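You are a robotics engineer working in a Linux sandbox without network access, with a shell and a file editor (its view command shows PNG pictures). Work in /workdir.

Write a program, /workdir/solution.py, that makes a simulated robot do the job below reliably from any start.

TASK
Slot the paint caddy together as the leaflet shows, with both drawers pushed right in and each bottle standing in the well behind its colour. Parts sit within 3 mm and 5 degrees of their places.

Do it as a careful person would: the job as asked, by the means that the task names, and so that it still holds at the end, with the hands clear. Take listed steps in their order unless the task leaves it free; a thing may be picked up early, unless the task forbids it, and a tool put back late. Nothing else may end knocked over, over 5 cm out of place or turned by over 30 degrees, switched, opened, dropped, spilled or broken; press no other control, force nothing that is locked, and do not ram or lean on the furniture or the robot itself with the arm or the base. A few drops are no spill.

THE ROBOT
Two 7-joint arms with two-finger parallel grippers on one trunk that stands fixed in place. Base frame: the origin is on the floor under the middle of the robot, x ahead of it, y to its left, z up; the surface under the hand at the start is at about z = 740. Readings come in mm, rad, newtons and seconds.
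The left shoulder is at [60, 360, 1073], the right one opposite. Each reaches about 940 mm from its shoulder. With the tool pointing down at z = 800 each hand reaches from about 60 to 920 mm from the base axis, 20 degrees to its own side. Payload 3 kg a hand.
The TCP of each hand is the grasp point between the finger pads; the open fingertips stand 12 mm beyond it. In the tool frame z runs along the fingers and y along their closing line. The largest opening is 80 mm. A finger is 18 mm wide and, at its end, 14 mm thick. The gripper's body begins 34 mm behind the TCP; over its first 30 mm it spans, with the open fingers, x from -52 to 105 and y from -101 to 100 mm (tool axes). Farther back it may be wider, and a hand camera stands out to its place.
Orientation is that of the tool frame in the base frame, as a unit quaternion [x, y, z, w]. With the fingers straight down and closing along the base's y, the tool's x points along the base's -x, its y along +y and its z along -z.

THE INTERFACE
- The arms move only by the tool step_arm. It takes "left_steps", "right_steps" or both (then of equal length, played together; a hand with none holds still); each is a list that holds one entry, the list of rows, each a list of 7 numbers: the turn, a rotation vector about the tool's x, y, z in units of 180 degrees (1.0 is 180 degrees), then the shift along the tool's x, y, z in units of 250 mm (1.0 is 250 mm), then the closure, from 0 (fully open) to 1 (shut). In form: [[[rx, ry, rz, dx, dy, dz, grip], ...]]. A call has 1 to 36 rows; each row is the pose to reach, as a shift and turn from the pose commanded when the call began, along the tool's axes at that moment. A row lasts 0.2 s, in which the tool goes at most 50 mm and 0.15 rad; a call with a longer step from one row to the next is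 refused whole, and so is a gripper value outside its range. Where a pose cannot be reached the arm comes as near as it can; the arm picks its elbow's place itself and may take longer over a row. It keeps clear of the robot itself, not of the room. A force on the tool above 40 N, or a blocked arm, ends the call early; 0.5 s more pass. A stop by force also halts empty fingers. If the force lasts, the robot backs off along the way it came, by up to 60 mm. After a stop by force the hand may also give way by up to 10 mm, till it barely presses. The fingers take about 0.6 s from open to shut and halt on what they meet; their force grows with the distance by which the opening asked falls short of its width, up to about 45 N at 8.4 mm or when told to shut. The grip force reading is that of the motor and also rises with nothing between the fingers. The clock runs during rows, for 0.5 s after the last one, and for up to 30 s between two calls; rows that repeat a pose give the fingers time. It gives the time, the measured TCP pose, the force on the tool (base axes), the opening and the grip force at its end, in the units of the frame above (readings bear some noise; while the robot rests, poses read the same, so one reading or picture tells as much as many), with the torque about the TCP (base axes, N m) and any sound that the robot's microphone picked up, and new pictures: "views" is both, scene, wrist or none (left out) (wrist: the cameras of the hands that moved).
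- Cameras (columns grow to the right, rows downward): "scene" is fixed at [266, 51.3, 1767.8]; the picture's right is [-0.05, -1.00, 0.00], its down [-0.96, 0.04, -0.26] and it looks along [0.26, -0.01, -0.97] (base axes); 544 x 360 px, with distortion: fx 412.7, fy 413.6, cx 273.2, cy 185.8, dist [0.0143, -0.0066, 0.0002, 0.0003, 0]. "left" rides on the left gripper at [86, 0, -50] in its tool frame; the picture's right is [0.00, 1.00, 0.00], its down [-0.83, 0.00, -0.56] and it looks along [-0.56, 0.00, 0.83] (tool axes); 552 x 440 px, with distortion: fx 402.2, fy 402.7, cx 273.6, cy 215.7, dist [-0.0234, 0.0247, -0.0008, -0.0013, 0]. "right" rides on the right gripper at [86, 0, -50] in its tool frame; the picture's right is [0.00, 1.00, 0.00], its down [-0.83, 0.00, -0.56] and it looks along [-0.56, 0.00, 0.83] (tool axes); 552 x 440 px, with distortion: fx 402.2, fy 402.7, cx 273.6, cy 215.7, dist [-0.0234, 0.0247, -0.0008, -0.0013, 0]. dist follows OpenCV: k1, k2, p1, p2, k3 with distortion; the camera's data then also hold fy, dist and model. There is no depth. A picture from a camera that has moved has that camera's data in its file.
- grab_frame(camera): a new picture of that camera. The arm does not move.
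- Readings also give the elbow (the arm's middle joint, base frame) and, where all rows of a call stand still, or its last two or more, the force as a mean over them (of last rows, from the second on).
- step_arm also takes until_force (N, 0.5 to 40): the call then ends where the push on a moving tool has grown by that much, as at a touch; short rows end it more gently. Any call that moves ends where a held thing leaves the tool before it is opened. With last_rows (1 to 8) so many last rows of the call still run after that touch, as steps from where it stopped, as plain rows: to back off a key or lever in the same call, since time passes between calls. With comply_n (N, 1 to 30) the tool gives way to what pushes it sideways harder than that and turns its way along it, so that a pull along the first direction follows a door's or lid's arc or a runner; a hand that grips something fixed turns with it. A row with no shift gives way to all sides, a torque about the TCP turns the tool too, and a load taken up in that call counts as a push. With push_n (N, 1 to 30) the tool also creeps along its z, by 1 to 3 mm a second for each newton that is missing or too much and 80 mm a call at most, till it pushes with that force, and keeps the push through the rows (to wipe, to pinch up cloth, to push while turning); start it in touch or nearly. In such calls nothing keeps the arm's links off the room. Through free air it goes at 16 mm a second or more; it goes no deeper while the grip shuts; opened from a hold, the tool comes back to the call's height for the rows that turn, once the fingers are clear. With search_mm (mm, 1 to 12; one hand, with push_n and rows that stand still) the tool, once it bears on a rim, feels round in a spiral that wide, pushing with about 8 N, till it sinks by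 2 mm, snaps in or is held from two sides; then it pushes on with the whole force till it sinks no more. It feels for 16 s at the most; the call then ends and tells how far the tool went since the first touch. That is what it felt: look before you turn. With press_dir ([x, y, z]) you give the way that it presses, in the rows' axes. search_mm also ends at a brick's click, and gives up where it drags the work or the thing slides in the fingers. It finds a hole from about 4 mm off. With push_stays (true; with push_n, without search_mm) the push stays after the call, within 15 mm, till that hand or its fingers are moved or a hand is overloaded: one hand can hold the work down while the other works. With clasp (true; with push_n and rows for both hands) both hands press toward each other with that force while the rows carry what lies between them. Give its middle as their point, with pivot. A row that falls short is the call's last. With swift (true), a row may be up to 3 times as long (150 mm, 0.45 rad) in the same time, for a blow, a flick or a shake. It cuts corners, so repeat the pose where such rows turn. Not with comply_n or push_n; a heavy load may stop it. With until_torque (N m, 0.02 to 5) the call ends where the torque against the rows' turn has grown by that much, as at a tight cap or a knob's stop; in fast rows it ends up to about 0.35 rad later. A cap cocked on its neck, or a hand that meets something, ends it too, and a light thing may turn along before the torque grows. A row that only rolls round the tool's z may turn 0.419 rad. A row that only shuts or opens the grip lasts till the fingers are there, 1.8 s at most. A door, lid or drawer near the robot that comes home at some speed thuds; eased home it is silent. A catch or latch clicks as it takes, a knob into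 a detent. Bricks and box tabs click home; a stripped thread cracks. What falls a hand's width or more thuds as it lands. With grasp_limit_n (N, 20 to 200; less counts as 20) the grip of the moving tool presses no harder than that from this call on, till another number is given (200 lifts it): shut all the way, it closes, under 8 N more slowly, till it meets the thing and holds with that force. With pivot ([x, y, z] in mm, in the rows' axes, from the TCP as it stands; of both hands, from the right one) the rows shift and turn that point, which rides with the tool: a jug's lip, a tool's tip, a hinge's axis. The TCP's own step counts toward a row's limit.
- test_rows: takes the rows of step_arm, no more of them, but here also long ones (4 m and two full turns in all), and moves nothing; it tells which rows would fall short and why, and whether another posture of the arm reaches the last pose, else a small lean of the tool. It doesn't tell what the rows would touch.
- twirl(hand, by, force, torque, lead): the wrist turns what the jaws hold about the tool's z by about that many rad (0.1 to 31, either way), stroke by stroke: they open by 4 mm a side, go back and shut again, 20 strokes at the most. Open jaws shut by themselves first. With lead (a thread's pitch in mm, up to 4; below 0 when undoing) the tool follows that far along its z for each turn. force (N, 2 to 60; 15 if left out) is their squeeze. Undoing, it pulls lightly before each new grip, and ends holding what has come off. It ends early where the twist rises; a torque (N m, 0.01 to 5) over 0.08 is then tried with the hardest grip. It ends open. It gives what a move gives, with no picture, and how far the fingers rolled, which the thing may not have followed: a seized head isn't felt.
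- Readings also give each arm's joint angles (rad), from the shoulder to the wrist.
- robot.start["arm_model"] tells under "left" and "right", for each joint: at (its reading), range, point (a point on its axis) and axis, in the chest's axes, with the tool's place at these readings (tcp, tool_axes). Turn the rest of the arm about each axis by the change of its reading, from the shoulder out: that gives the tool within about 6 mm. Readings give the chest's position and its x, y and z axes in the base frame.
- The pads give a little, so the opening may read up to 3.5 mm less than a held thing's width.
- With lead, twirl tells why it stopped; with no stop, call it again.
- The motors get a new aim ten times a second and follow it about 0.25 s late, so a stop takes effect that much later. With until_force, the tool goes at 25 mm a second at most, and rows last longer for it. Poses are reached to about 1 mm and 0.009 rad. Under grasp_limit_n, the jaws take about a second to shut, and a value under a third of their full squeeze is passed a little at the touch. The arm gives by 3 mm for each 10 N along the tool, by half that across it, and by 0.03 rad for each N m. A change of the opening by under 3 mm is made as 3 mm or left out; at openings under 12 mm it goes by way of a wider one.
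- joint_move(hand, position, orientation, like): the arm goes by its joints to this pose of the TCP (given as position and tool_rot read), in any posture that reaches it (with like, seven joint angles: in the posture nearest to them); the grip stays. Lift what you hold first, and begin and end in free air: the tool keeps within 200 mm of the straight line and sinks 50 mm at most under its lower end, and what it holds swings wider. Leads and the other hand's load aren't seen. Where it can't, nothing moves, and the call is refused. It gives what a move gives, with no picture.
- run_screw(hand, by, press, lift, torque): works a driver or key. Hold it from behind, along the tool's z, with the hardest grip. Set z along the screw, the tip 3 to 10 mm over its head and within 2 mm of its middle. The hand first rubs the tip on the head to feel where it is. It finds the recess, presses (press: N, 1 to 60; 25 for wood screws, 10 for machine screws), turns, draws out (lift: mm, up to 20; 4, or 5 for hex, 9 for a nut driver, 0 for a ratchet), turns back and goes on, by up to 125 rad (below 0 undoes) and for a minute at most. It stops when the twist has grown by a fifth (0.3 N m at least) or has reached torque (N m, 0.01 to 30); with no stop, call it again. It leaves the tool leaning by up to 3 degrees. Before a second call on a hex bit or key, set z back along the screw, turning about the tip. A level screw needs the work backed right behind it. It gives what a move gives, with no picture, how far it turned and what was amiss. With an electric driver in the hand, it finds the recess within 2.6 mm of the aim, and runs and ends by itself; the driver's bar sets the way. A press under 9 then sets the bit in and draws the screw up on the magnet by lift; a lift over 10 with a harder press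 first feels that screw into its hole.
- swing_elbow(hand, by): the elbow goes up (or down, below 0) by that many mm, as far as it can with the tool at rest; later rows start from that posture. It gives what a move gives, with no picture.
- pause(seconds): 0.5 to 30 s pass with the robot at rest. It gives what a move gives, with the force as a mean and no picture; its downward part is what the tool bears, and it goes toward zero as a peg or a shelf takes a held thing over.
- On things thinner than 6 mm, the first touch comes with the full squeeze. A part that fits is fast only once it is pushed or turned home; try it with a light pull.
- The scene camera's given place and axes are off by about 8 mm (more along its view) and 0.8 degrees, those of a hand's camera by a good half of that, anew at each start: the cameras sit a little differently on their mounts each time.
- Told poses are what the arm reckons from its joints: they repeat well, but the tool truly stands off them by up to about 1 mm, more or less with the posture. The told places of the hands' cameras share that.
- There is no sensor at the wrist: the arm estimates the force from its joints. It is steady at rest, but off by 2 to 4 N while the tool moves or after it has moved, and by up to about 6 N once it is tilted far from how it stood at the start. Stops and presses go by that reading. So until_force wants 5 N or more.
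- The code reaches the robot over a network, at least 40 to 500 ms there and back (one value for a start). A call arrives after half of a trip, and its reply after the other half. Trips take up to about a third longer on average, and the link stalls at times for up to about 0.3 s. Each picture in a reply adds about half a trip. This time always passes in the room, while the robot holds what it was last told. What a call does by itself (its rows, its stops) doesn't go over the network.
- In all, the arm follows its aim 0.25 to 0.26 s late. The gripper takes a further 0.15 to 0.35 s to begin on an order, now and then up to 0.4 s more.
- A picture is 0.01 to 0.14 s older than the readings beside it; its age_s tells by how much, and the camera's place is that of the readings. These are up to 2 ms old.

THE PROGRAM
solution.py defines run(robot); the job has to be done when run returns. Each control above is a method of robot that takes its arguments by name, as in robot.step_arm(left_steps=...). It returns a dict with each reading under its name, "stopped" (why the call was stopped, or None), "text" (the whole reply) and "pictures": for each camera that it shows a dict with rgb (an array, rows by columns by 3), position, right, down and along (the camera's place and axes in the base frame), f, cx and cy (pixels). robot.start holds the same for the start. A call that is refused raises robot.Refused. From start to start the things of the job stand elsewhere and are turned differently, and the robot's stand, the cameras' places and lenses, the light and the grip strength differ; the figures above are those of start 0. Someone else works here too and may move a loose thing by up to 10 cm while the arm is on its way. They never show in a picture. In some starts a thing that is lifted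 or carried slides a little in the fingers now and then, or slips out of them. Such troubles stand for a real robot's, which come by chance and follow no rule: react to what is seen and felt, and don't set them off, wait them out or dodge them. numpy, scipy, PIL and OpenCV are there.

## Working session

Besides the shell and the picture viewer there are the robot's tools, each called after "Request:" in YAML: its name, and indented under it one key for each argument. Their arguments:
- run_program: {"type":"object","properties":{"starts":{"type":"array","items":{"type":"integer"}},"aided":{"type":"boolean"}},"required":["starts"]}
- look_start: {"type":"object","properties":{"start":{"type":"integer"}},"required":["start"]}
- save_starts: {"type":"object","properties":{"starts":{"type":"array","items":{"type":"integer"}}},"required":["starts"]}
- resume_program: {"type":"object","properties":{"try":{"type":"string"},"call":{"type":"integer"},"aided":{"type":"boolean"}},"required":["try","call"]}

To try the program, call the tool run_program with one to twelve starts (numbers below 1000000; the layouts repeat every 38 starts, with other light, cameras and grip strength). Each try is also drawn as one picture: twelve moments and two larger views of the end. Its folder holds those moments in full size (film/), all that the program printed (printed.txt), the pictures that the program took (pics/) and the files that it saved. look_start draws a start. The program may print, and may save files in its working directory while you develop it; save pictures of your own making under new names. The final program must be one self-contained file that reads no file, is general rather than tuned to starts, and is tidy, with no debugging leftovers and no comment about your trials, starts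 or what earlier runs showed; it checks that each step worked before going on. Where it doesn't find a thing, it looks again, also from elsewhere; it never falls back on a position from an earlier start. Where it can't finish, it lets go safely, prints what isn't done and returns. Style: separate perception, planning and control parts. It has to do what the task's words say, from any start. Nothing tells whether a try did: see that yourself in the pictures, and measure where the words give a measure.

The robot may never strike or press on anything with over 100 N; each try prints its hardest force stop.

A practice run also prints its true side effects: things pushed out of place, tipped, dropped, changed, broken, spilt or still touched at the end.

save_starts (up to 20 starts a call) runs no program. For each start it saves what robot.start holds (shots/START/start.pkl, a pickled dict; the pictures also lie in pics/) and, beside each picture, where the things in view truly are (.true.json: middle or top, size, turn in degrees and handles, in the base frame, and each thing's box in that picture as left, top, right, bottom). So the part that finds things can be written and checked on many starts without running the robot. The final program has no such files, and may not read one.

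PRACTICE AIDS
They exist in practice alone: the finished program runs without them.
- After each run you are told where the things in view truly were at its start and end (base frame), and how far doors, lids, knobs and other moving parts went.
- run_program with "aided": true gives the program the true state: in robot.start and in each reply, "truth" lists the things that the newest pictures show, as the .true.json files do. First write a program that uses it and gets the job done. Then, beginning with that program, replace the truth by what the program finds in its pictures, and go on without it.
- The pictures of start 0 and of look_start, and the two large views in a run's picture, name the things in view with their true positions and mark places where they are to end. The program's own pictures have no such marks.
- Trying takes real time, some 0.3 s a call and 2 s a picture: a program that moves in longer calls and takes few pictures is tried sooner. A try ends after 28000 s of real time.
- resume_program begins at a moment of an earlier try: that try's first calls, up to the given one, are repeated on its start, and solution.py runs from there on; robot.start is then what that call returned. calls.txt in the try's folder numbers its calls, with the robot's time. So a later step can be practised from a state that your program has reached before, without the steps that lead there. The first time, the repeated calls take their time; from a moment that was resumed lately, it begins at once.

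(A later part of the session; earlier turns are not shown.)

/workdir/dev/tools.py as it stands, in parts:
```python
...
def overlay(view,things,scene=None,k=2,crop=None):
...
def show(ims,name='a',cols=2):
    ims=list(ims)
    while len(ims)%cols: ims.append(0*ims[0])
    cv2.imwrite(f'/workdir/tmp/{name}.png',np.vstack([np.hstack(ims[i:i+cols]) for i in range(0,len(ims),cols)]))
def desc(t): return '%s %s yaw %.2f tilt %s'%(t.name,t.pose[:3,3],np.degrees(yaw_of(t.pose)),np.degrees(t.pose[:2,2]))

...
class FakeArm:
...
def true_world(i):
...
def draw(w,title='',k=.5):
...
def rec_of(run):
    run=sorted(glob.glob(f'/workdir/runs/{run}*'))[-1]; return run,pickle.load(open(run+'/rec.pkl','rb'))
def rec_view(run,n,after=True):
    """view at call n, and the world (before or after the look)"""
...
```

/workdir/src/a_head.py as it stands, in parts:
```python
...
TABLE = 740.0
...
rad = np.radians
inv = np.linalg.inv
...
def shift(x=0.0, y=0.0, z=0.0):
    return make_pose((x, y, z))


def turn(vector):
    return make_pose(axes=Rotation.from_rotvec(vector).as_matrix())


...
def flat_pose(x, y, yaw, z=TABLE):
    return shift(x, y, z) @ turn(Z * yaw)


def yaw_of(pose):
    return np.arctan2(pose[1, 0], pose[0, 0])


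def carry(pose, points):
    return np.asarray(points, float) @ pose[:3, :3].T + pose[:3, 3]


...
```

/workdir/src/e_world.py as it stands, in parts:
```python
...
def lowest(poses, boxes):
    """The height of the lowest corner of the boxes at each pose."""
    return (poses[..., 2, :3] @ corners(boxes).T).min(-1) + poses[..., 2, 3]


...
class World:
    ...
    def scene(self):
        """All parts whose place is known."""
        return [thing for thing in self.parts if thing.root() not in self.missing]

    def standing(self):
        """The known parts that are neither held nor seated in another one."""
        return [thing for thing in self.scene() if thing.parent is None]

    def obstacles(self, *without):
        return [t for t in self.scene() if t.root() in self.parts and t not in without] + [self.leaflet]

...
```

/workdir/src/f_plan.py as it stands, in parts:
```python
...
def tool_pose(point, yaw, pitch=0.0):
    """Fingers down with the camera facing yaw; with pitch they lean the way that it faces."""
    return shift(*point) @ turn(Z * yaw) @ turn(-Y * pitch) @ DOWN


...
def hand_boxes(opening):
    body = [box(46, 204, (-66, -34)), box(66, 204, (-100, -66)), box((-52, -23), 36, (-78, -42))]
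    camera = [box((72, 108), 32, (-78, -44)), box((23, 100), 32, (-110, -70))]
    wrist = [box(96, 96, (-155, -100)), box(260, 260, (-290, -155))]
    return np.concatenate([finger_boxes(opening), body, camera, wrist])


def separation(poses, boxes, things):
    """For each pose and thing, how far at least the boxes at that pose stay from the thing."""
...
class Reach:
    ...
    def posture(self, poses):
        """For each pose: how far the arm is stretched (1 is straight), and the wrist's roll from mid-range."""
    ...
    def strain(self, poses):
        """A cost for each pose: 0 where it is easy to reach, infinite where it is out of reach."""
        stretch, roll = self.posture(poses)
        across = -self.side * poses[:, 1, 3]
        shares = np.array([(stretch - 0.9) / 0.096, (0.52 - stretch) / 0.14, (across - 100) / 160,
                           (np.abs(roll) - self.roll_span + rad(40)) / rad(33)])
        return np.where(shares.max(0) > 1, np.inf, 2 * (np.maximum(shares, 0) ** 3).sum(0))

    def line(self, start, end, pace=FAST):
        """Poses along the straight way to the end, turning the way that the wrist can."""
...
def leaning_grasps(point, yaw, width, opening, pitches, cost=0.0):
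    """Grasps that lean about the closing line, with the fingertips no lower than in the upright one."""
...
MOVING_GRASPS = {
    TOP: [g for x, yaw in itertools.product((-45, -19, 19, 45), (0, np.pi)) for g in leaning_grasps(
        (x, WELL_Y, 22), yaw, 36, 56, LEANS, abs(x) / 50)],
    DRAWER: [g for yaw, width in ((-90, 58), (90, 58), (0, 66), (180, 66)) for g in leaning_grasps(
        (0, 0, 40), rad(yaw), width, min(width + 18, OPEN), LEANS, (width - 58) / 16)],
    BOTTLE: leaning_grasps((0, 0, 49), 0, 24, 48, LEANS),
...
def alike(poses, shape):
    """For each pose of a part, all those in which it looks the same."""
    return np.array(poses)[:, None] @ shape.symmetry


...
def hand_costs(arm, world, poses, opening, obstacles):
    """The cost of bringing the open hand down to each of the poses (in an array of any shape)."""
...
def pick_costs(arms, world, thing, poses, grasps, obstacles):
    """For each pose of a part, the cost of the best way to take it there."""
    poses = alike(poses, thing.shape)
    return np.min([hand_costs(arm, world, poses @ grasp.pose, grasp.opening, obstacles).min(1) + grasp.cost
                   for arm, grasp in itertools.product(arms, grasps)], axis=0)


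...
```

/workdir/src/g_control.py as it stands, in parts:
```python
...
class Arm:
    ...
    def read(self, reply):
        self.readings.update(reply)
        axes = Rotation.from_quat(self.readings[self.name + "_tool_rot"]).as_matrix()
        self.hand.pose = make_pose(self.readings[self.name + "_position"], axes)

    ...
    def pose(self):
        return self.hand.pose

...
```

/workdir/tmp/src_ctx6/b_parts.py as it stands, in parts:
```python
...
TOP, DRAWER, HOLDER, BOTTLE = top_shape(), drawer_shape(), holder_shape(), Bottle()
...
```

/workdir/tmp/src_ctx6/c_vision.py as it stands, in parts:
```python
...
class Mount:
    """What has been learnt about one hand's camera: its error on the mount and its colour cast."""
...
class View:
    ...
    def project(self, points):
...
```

```bash
cd /workdir && python dev/st.py 029
```

```text
029_start30 J1 0.9 J3 0.8 swing 7 jm 4 picks 13 hover 11 lineup 11 feel 9 dr 4 conf F/N 0 0 reach 0 front [-37.2, -37.2]
029_start31 J1 1.2 J3 1.1 swing 17 jm 5 picks 18 hover 12 lineup 14 feel 10 dr 4 conf F/N 2 1 reach 0 front [-37.5, -37.2]
     93 161.6 SETBACK hover>travel>go>move the short panel has slipped out of the fingers
     101 177.2 SPACE short panel fallen [697.86 238.75 788.85] tilt 90.0
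     110 193.5 SETBACK park>pick>lift>move the short panel has slipped out of the fingers
     118 209.2 SPACE short panel MISSING [697.96 239.22 886.05] tilt 90.0
     118 209.2 SPACE back panel MISSING [747.24 210.51 777.37] tilt 1.0
     118 209.2 SPACE short panel MISSING [697.96 239.22 886.05] tilt 90.0
     124 231.4 SPACE back panel MISSING [747.24 210.51 777.37] tilt 1.0
     124 231.4 SPACE short panel MISSING [697.96 239.22 886.05] tilt 90.0
     124 231.4 SPACE back panel fallen [754.97 209.19 778.53] tilt 161.0
     124 231.4 SPACE short panel MISSING [697.96 239.22 886.05] tilt 90.0
     148 285.6 SPACE short panel MISSING [697.96 239.22 886.05] tilt 90.0
     148 285.6 SPACE short panel MISSING [697.96 239.22 886.05] tilt 90.0
     169 324.9 SPACE short panel MISSING [697.96 239.22 886.05] tilt 90.0
     169 324.9 SPACE short panel MISSING [697.96 239.22 886.05] tilt 90.0
     190 360.1 SETBACK attempt>fit_part>fetch no short panel is ready to be taken
     196 371.5 SPACE short panel fallen [796.73 268.19 752.68] tilt 70.0
     348 636.8 SETBACK park>pick>lift>move the drawer has slipped out of the fingers
     357 653.4 SPACE drawer fallen [ 719.77 -120.41 769.22] tilt 90.0
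     386 714.8 SPACE drawer fallen [ 807.4 -149.74 768.9 ] tilt 90.0
     416  779.4 HELD drawer d=[ 4.45 -0.01 4.7 ] r=[0.09 4.13 0.01] sup=[ 0.88 69. ] cpu0.4
     485 892.2 SETBACK fetch>pick>lift>move the green bottle has slipped out of the fingers
029_start32 J1 1.0 J3 0.6 swing 6 jm 3 picks 9 hover 7 lineup 9 feel 5 dr 4 conf F/N 0 0 reach 0 front [-37.4, -37.2]
     246 443.0 SETBACK attempt>fit_bottle>fit_part>fetch the blue bottle is out of reach
     246 443.0 SETBACK attempt>fit_bottle>fit_part>fetch the blue bottle is out of reach
     246 443.0 SETBACK attempt>fit_bottle>fit_part>fetch the blue bottle is out of reach
     246 443.0 SETBACK attempt>fit_bottle>fit_part>fetch the blue bottle is out of reach
     246 443.0 SETBACK attempt>fit_bottle>fit_part>fetch the blue bottle is out of reach
     246 443.0 SETBACK attempt>fit_bottle>fit_part>fetch the blue bottle is out of reach
     246 443.0 SETBACK attempt>fit_bottle>fit_part>fetch the blue bottle is out of reach
     246 443.0 SETBACK attempt>fit_bottle>fit_part>fetch the blue bottle is out of reach
029_start33 J1 0.5 J3 0.6 swing 4 jm 0 picks 7 hover 4 lineup 4 feel 4 dr 0 conf F/N 0 0 reach 0 front []
     126 269.1 SETBACK set_down>travel>go>move the top has slipped out of the fingers
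     134 288.4 SPACE top fallen [ 773.51 -297.98 770.58] tilt 163.0
     172 429.5 SPACE top MISSING [ 773. -297.87 770.37] tilt 163.0
     172 429.5 SPACE top MISSING [ 773. -297.87 770.37] tilt 163.0
     178 459.4 SPACE top fallen [ 756.9 -344.52 762.57] tilt 180.0
     192 512.9 SPACE top fallen [ 754.15 -397.5 762.66] tilt 180.0
     206 568.2 SPACE top fallen [ 752.75 -416.22 762.95] tilt 180.0
     220 624.3 SPACE top fallen [ 752.63 -435.72 762.58] tilt 180.0
     234 679.0 SPACE top fallen [ 750.77 -455.03 762.72] tilt 180.0
     248 733.3 SPACE top fallen [ 749.66 -474.92 762.78] tilt 180.0
     262 786.0 SPACE top fallen [ 748.28 -494.73 762.79] tilt 180.0
     276 834.2 SPACE top fallen [ 768.44 -495.51 763.01] tilt 180.0
     290 881.6 SPACE top fallen [ 788.62 -496.9 761.66] tilt 180.0
     292 892.5 SETBACK attempt>fit_part>fetch no top is ready to be taken
     294 895.3 SETBACK attempt>fit_part>fetch no top is ready to be taken
     296 898.1 SETBACK attempt>fit_part>fetch no top is ready to be taken
     298 901.0 SETBACK attempt>fit_part>fetch no top is ready to be taken
     300 903.8 SETBACK attempt>fit_part>fetch no top is ready to be taken
     302 906.6 SETBACK attempt>fit_part>fetch no top is ready to be taken
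     303 906.6 SETBACK attempt>fit_part>fetch no top is ready to be taken
029_start34 J1 1.3 J3 0.8 swing 6 jm 4 picks 10 hover 10 lineup 10 feel 8 dr 4 conf F/N 0 0 reach 0 front [-37.4, -37.2]
029_start35 J1 0.8 J3 0.8 swing 4 jm 2 picks 14 hover 10 lineup 11 feel 8 dr 4 conf F/N 0 9 reach 0 front [-36.9, -36.9]
     99 168.3 SETBACK make_room>park>pick>grip the drawer has been moved
029_start36 J1 1.0 J3 0.9 swing 8 jm 2 picks 10 hover 10 lineup 11 feel 8 dr 4 conf F/N 0 0 reach 0 front [-37.0, -37.5]
029_start37 J1 1.1 J3 1.0 swing 12 jm 2 picks 21 hover 19 lineup 23 feel 15 dr 4 conf F/N 0 25 reach 0 front [-37.1, -37.2]
      52   85.9 HELD short panel d=[1.59 0.03 1.5 ] r=[ 0.46 3.13 -0.57] sup=[ 0.93 44. ] cpu0.3
      60   96.9 HELD short panel d=[-2.14 0.04 -1.38] r=[-0.46 -3.5 0.52] sup=[ 0.86 43. ] cpu0.2
     78 118.5 SETBACK attempt>fit_part>slot_in the short panel does not go in
     93 142.6 SPACE short panel fallen [ 626.05 -153.6 742.52] tilt 90.0
     107 196.8 SPACE short panel fallen [ 626.43 -100.75 742.71] tilt 89.0
     137 265.4 SPACE short panel fallen [ 592.32 -102.74 743.02] tilt 90.0
     170 330.7 SETBACK park>put_down>slot_in>hover the way to the place of the short panel is not free
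     173 335.4 SETBACK recover>put_away>set_down>move the short panel has slipped out of the fingers
     182 350.1 SPACE short panel fallen [429.57 98.72 772.31] tilt 90.0
     205  394.6 HELD short panel d=[ 6.47 -0.1 2.83] r=[-0.07 27.76 -0.13] sup=[ 0.87 38. ] cpu0.6
     214  418.4 HELD short panel d=[-0.75 -0.17 -3.64] r=[-0.07 0.29 -0.02] sup=[ 0.95 66. ] cpu0.4
     214 418.4 SETBACK park>put_down>slot_in>hover the way to the place of the short panel is not free
     231 451.4 SPACE short panel fallen [400.1 49.46 768.95] tilt 0.0
     252 487.4 SETBACK fit_part>fetch>pick>grip the short panel has been moved
     262 508.4 SETBACK fit_part>fetch>pick>grip the short panel has been moved
     366  684.2 HELD back panel d=[ 0.79 0.11 -2.9 ] r=[-0.33 -1.34 -0.02] sup=[ 0.86 43. ] cpu0.7
     403 750.3 SETBACK hover>travel>go>move the drawer has slipped out of the fingers
     454 847.7 SETBACK set_down>travel>go>move the drawer has slipped out of the fingers
     462 862.2 SPACE drawer fallen [ 542.07 -348.97 773.08] tilt 89.0
```

```bash
cd /workdir && cat > dev/lib1.py <<'E'
exec(open('/workdir/dev/tools.py').read())
def arms_of(run):
    st=rec_of(run)[1]['static']; out=[]
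    for n in ('right','left'):
        a=FakeArm(n,st); out.append(a)
    return out
def last_view(run,n=10**6): return [v[2] for v in rec_of(run)[1]['views'] if v[2]<=n][-1]
E
python - <<'E'
exec(open('/workdir/dev/lib1.py').read())
run='029_start32'; v,w=rec_view(run,last_view(run)); arms=arms_of(run); b=w.bottles[2]; print(desc(b), w.leaflet.pose[:3,3], w.leaflet.shape.boxes)
for g in MOVING_GRASPS[BOTTLE]+leaning_grasps((0,0,49),0,24,48,(55,-55,65,-65)):
    P=alike([b.pose],BOTTLE)[0]@g.pose; a=arms[0]; s,r=a.reach.posture(P); s2,_=a.reach.posture(shift(z=80)@P); k=s.argmin()
    print(np.degrees(np.arccos(-g.pose[2,2])).round(), 'stretch %.3f %.3f roll %.0f'%(s[k],s2[k],np.degrees(r[k])),'strain',a.reach.strain(P).min().round(2),'sep',separation(P[k][None],hand_boxes(48),w.obstacles(b)).min().round(),'low',lowest(P[k],hand_boxes(48)).round(),'cost',hand_costs(a,w,P,48,w.obstacles(b)).min().round(2))
ims=[draw(w,'32'),overlay(*[(v,w.scene()) for v,w in [rec_view(run,4)]][0],k=1)[:340,:440]]
show(ims)
E
```

```text
blue bottle [ 937.12 -318.28  740.  ] yaw 1.27 tilt [0. 0.] [866.58 -57.   740.  ] [[[-220.   -6.    0.]
  [ 225.  200.  300.]]]
0.0 stretch 1.104 1.099 roll -46 strain inf sep -73.0 low 777.0 cost inf
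15.0 stretch 1.038 1.029 roll 133 strain inf sep -66.0 low 777.0 cost inf
15.0 stretch 1.038 1.029 roll -47 strain inf sep -66.0 low 777.0 cost inf
30.0 stretch 0.992 0.975 roll 133 strain 1.78 sep -55.0 low 777.0 cost inf
30.0 stretch 0.992 0.975 roll -47 strain 1.75 sep -55.0 low 776.0 cost inf
42.0 stretch 0.972 0.949 roll 131 strain 0.87 sep -47.0 low 777.0 cost inf
42.0 stretch 0.972 0.949 roll -49 strain 0.85 sep -47.0 low 753.0 cost inf
55.0 stretch 0.969 0.942 roll -2 strain 0.76 sep -58.0 low 729.0 cost inf
55.0 stretch 0.969 0.942 roll 178 strain 0.79 sep -58.0 low 774.0 cost inf
65.0 stretch 0.974 0.947 roll -129 strain 0.9 sep -46.0 low 712.0 cost inf
65.0 stretch 0.974 0.947 roll 51 strain 0.9 sep -46.0 low 739.0 cost infTraceback (most recent call last):
  File "<stdin>", line 6, in <module>
  File "<string>", line 91, in rec_view
IndexError: list index out of range
```

View /workdir/tmp/a.png

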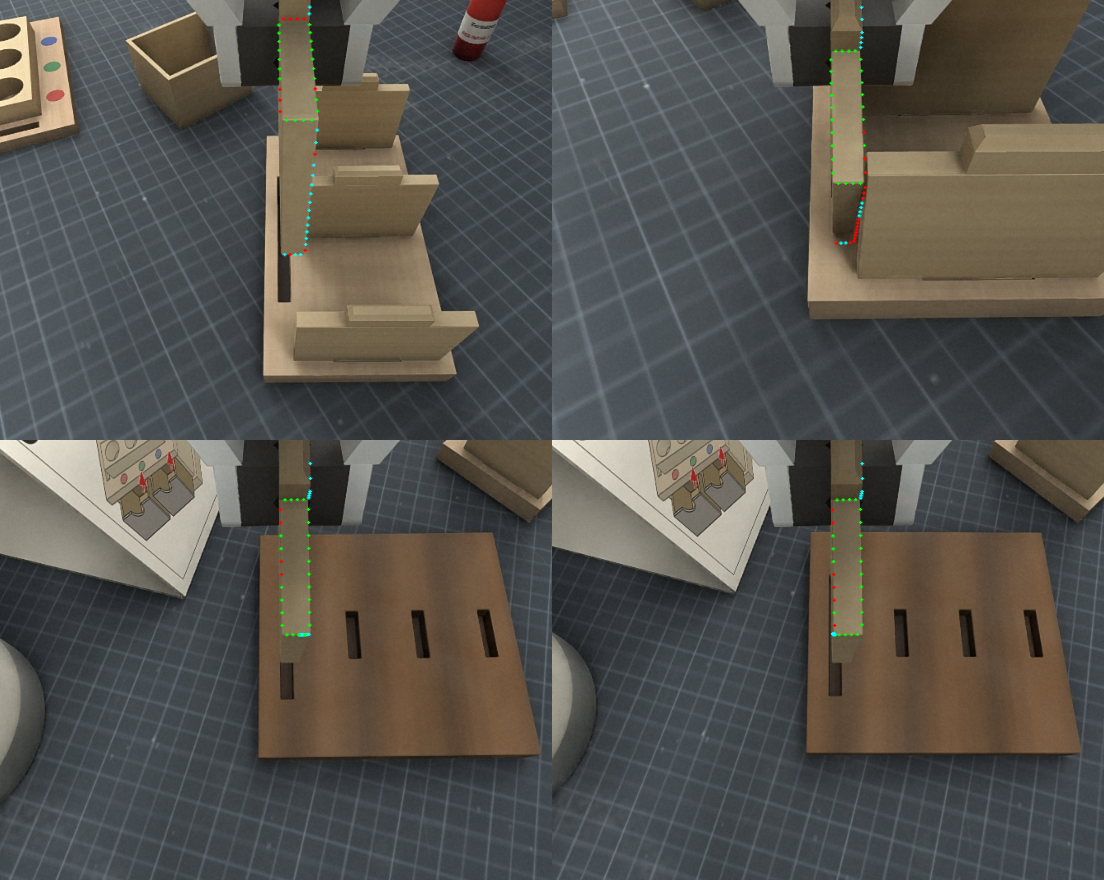

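```bash
cd /workdir && python - <<'E'
exec(open('/workdir/dev/lib1.py').read())
run='029_start32'; rec=rec_of(run)[1]; v,w=rec_view(run,last_view(run))
ns=[x[2] for x in rec['views'][:3]]; print(ns)
ims=[]
for n in ns[1:3]:
    u,_=rec_view(run,n); u.mount=Mount(); im=overlay(u,w.scene()[:0],k=1).copy()[::-1,::-1].copy()
    C=carry(w.leaflet.pose,w.leaflet.shape.corners); px=u.project(C).round().astype(int)
    for a in range(8):
        for b in (1,2,4):
            if not a&b: cv2.line(im,tuple(px[a].tolist()),tuple(px[a|b].tolist()),(0,0,255),1)
    ims.append(im[::-1,::-1])
s=cv2.imread('/workdir/shots/32/pics/000_scene.png'); ims.append(cv2.copyMakeBorder(s,0,80,0,8,0))
d=draw(w,'32'); ims.append(cv2.copyMakeBorder(d,0,100,0,112,0))
show(ims)
E
sed -n '/^def leaflet_pose/,/^def detect_leaflet/p;/^def detect_leaflet/,/^$/p' src/d_detect.py src/b_parts.py | head -50
```

```text
[3, 5, 7]
def leaflet_pose(x, y, yaw):
    return flat_pose(x, y, yaw) @ turn(-X * LEAFLET_LEAN)


def detect_leaflet(views, leaflet):
def detect_leaflet(views, leaflet):
    """Find the lower edge of the leaflet: the long straight border where the mat gives way to white card."""
    xs, ys = np.arange(600, 1150, 3.0), np.arange(-420, 421, 3.0)
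    ground = np.dstack([*np.meshgrid(xs, ys, indexing="ij"), np.full((len(xs), len(ys)), TABLE)])
    border = np.zeros(ground.shape[:2], np.float32)
    for view in views:
        before, behind = view.project(ground - 4 * X), view.project(ground + 4 * X)
        edge = view.sample(view.mask("mat"), before) * view.sample(view.mask("white"), behind)
        border = np.maximum(border, edge * view.in_frame(behind))
    best = (0.0, None)
    for slope in np.linspace(-0.2, 0.2, 41):
        sheared = np.array([np.roll(border[:, k], -round(slope * y / 3)) for k, y in enumerate(ys)]).T
        scores = ndimage.uniform_filter(sheared, (2, 140), mode="constant")
        row, column = np.unravel_index(scores.argmax(), scores.shape)
        if scores[row, column] > best[0]:
            best = (scores[row, column], leaflet_pose(xs[row] + slope * ys[column], ys[column], -np.pi / 2 - slope))
    if best[0] > 0.35:
        leaflet.pose = best[1]
    return best[0] > 0.35
```

View /workdir/tmp/a.png

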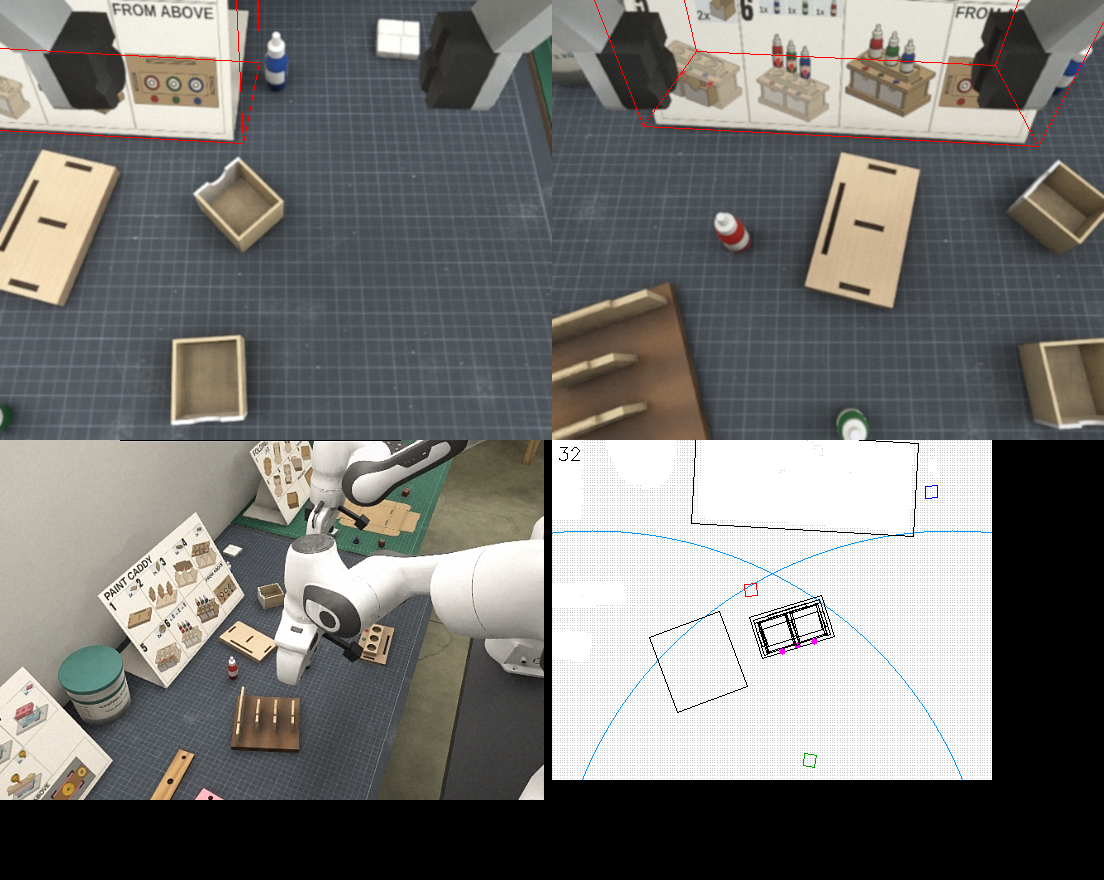

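```bash
cd /workdir && python - <<'E'
exec(open('/workdir/dev/lib1.py').read())
run='029_start32'; v,w=rec_view(run,last_view(run)); arms=arms_of(run); b=w.bottles[2]; a=arms[0]
print(np.degrees(yaw_of(w.leaflet.pose)), inv(flat_pose(*w.leaflet.pose[:2,3],yaw_of(w.leaflet.pose)))@b.pose[:,3])
for z in (49,59):
  for roll in (0,-10,10,-20,20):
    for pitch in (30,42,55,65,-30,-42,-55):
        P=np.array([shift(*b.pose[:2,3],TABLE+z)@tool_pose((0,0,0),rad(y),rad(pitch))@turn(X*rad(roll)) for y in range(0,360,3)])
        s=a.reach.posture(P)[0]; ok=np.isfinite(a.reach.strain(P))&(lowest(P,hand_boxes(48))>TABLE+2)
        sep=separation(P,hand_boxes(48),[w.leaflet])[:,0]
        if ok.any() and sep[ok].max()>-9: k=np.where(ok,sep,-99).argmax(); print('z',z,'roll',roll,'pitch',pitch,'yaw',3*k,'sep %.0f stretch %.3f'%(sep[k],s[k]))
# things near leaflet ends / far out in all layouts
for i in range(38):
    ww,ok=true_world(i); A=[FakeArm(n,ST0) for n in ('right','left')]
    for t in ww.standing():
        if t.shape in MOVING_GRASPS:
            c=pick_costs(A,ww,t,[t.pose],MOVING_GRASPS[t.shape],[ww.leaflet])[0]
            if c>2.2: print(i,t.name,t.pose[:2,3],'%.1f'%c)
    if not ok: print(i,'incomplete',[t.name for t in ww.missing])
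E
```

```text
-93.43774677078494 [256.58  86.08   0.     1.  ]
1 green bottle [894. -88.] 2.3
6 top [ 880. -257.] inf
6 green bottle [902. 105.] 2.4
15 top [ 912. -239.] 3.7
32 blue bottle [ 936. -319.] inf
35 top [ 891. -233.] inf
```

```bash
cd /workdir && wc -l src/*.py && cat src/g_control.py
```

```text
   105 src/a_head.py
   237 src/b_parts.py
   229 src/c_vision.py
   300 src/d_detect.py
   222 src/e_world.py
   545 src/f_plan.py
   153 src/g_control.py
   651 src/h_job.py
  2442 total
# ======================================================================================
# Control
# ======================================================================================

class Setback(Exception):
    """A step has not worked. The job takes stock and tries it again."""


class Arm:
    """One arm with its gripper and camera. A part that it holds is seated in its hand."""

    def __init__(self, robot, name, readings):
        self.robot, self.name, self.readings = robot, name, readings
        chest = make_pose(readings["chest position"], np.transpose(readings["chest axes"]))
        self.reach = Reach(readings["arm_model"][name], chest)
        self.mount = Mount()
        self.hand = Thing(name + " hand", None)
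        self.read({})
        self.aim, self.asked_opening, self.grasp = self.pose, OPEN, None
        self.rest = tool_pose((400, 480 * self.reach.side, 1080), 0.0)

    def read(self, reply):
        self.readings.update(reply)
        axes = Rotation.from_quat(self.readings[self.name + "_tool_rot"]).as_matrix()
        self.hand.pose = make_pose(self.readings[self.name + "_position"], axes)

    @property
    def pose(self):
        return self.hand.pose

    @property
    def opening(self):
        return self.readings[self.name + "_grip_width"]

    @property
    def held(self):
        return self.hand.children[0] if self.hand.children else None

    @property
    def hold(self):
        """The grasp, as the part now sits in the fingers."""
        return replace(self.grasp, pose=inv(self.held.local))

    @property
    def at_rest(self):
        return gap(self.pose, self.rest)[0] < 10

    @property
    def wound(self):
        """How far the upper arm is turned about itself; with the elbow up this is small."""
        return abs(self.readings[self.name + "_joint angles"][2])

    def boxes(self):
        """Boxes round the hand and what it holds, in the tool's axes."""
        loads = [carry(thing.local, thing.shape.corners) for thing in self.hand.children]
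        return np.array([*hand_boxes(self.opening), *([load.min(0), load.max(0)] for load in loads)])

    def view_of(self, reply):
        return View(reply["pictures"][self.name], self.mount, self.pose, self.opening)

    def command(self, control, **arguments):
        try:
            reply = control(**arguments)
        except self.robot.Refused as refusal:
            raise Setback(f"the robot refused an order for the {self.name} hand: {refusal}") from refusal
        self.read(reply)
        return reply

    def look(self):
        return self.view_of(self.command(self.robot.grab_frame, camera=self.name))

    def raise_elbow(self):
        """From move to move the elbow drifts to the side, till a joint comes to its end. Bring it back up."""
        if self.wound > 0.4:
            self.command(self.robot.swing_elbow, hand=self.name, by=200)

    def unwind(self):
        """At rest, where there is room for it: go back by the joints to the arm's plain posture."""
        if self.wound > 0.4:
            orientation = Rotation.from_matrix(self.rest[:3, :3]).as_quat().tolist()
            self.command(self.robot.joint_move, hand=self.name, position=self.rest[:3, 3].tolist(), orientation=orientation,
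                         like=self.readings["arm_model"][self.name]["at"])
            self.aim = self.pose

    def follow(self, poses, **options):
        """Run through the poses, one to a row. Returns False if the robot stopped on the way."""
        for first in range(0, len(poses), 36):
            batch = poses[first:first + 36]
            steps = inv(self.aim) @ np.array(batch)
            rows = [[*map(float, (*twist(step) / np.pi, *step[:3, 3] / 250, 1 - self.asked_opening / OPEN))] for step in steps]
            reply = self.command(self.robot.step_arm, **{self.name + "_steps": [rows]}, **options)
            # The commanded pose is not told; it is reckoned from the rows and drawn toward the readings.
            error = inv(batch[-1]) @ self.pose
            astray = reply["stopped"] or np.linalg.norm(error[:3, 3]) > 3 or np.linalg.norm(twist(error)) > 0.025
            self.aim = self.pose if astray else batch[-1] @ nudge(0.2 * np.r_[error[:3, 3], twist(error)])
            if self.held and not self.has_hold():
                raise Setback(f"the {self.held.name} has slipped out of the fingers")
            if reply["stopped"]:
                return False
        return True

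    def move(self, *waypoints, pace=FAST):
        """Move in straight lines through free air, with a halt at each corner."""
        for way in (waypoints, waypoints[-1:]):
            legs = [leg for leg in zip((self.aim, *way), way) if change(*leg) > 0.1]
            if not self.follow([pose for leg in legs for pose in (*self.reach.line(*leg, pace), leg[1])]):
                break
            distance, angle = gap(self.pose, way[-1])
            if distance < 6 and angle < 0.06:
                return
            self.raise_elbow()
        raise Setback(f"the {self.name} hand did not get where it was sent")

    def settle(self, target, tolerance):
        """Get the held part as near to a pose as the joints' friction allows, by a few small corrections."""
        for _ in range(5):
            if misfit(self.held, target) < tolerance:
                break
            error = inv(self.pose) @ self.tool_for(target)
            self.move(self.aim @ nudge(0.6 * np.r_[error[:3, 3], twist(error)]), pace=GENTLE)

    def tool_for(self, target):
        """The tool's pose that puts the held part at the target."""
        return target @ inv(self.held.local)

    def feel(self, *waypoints, force=8.0):
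        """Move slowly through the waypoints till something resists. Returns whether it got to the last."""
        legs = zip((self.aim, *waypoints), waypoints)
        return self.follow([pose for leg in legs for pose in self.reach.line(*leg, (4.0, 0.03))], until_force=force)

    def set_opening(self, opening):
        opening = float(np.clip(opening, 0, OPEN))
        if opening != self.asked_opening:
            self.asked_opening = opening
            self.follow([self.aim] * 2)

    def close_on(self, grasp):
        """Shut the fingers. Returns whether they hold something of the width expected."""
        self.set_opening(0)
        return grasp.width - 4 < self.opening < grasp.width + 2.5

    def take(self, thing, grasp):
        """Note that the fingers have closed on a part: the pads centre it and set it square between them."""
        error = inv(grasp.pose) @ inv(thing.pose) @ self.pose
        thing.seat(self.hand, inv(grasp.pose @ nudge(np.r_[error[:3, 3], twist(error)] * (1, 0, 1, 0, 1, 0))))
        self.grasp = grasp

    def has_hold(self):
        return self.opening > self.grasp.width - 4

    def let_go(self):
        self.held.unseat()
        self.set_opening(self.grasp.opening)
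```

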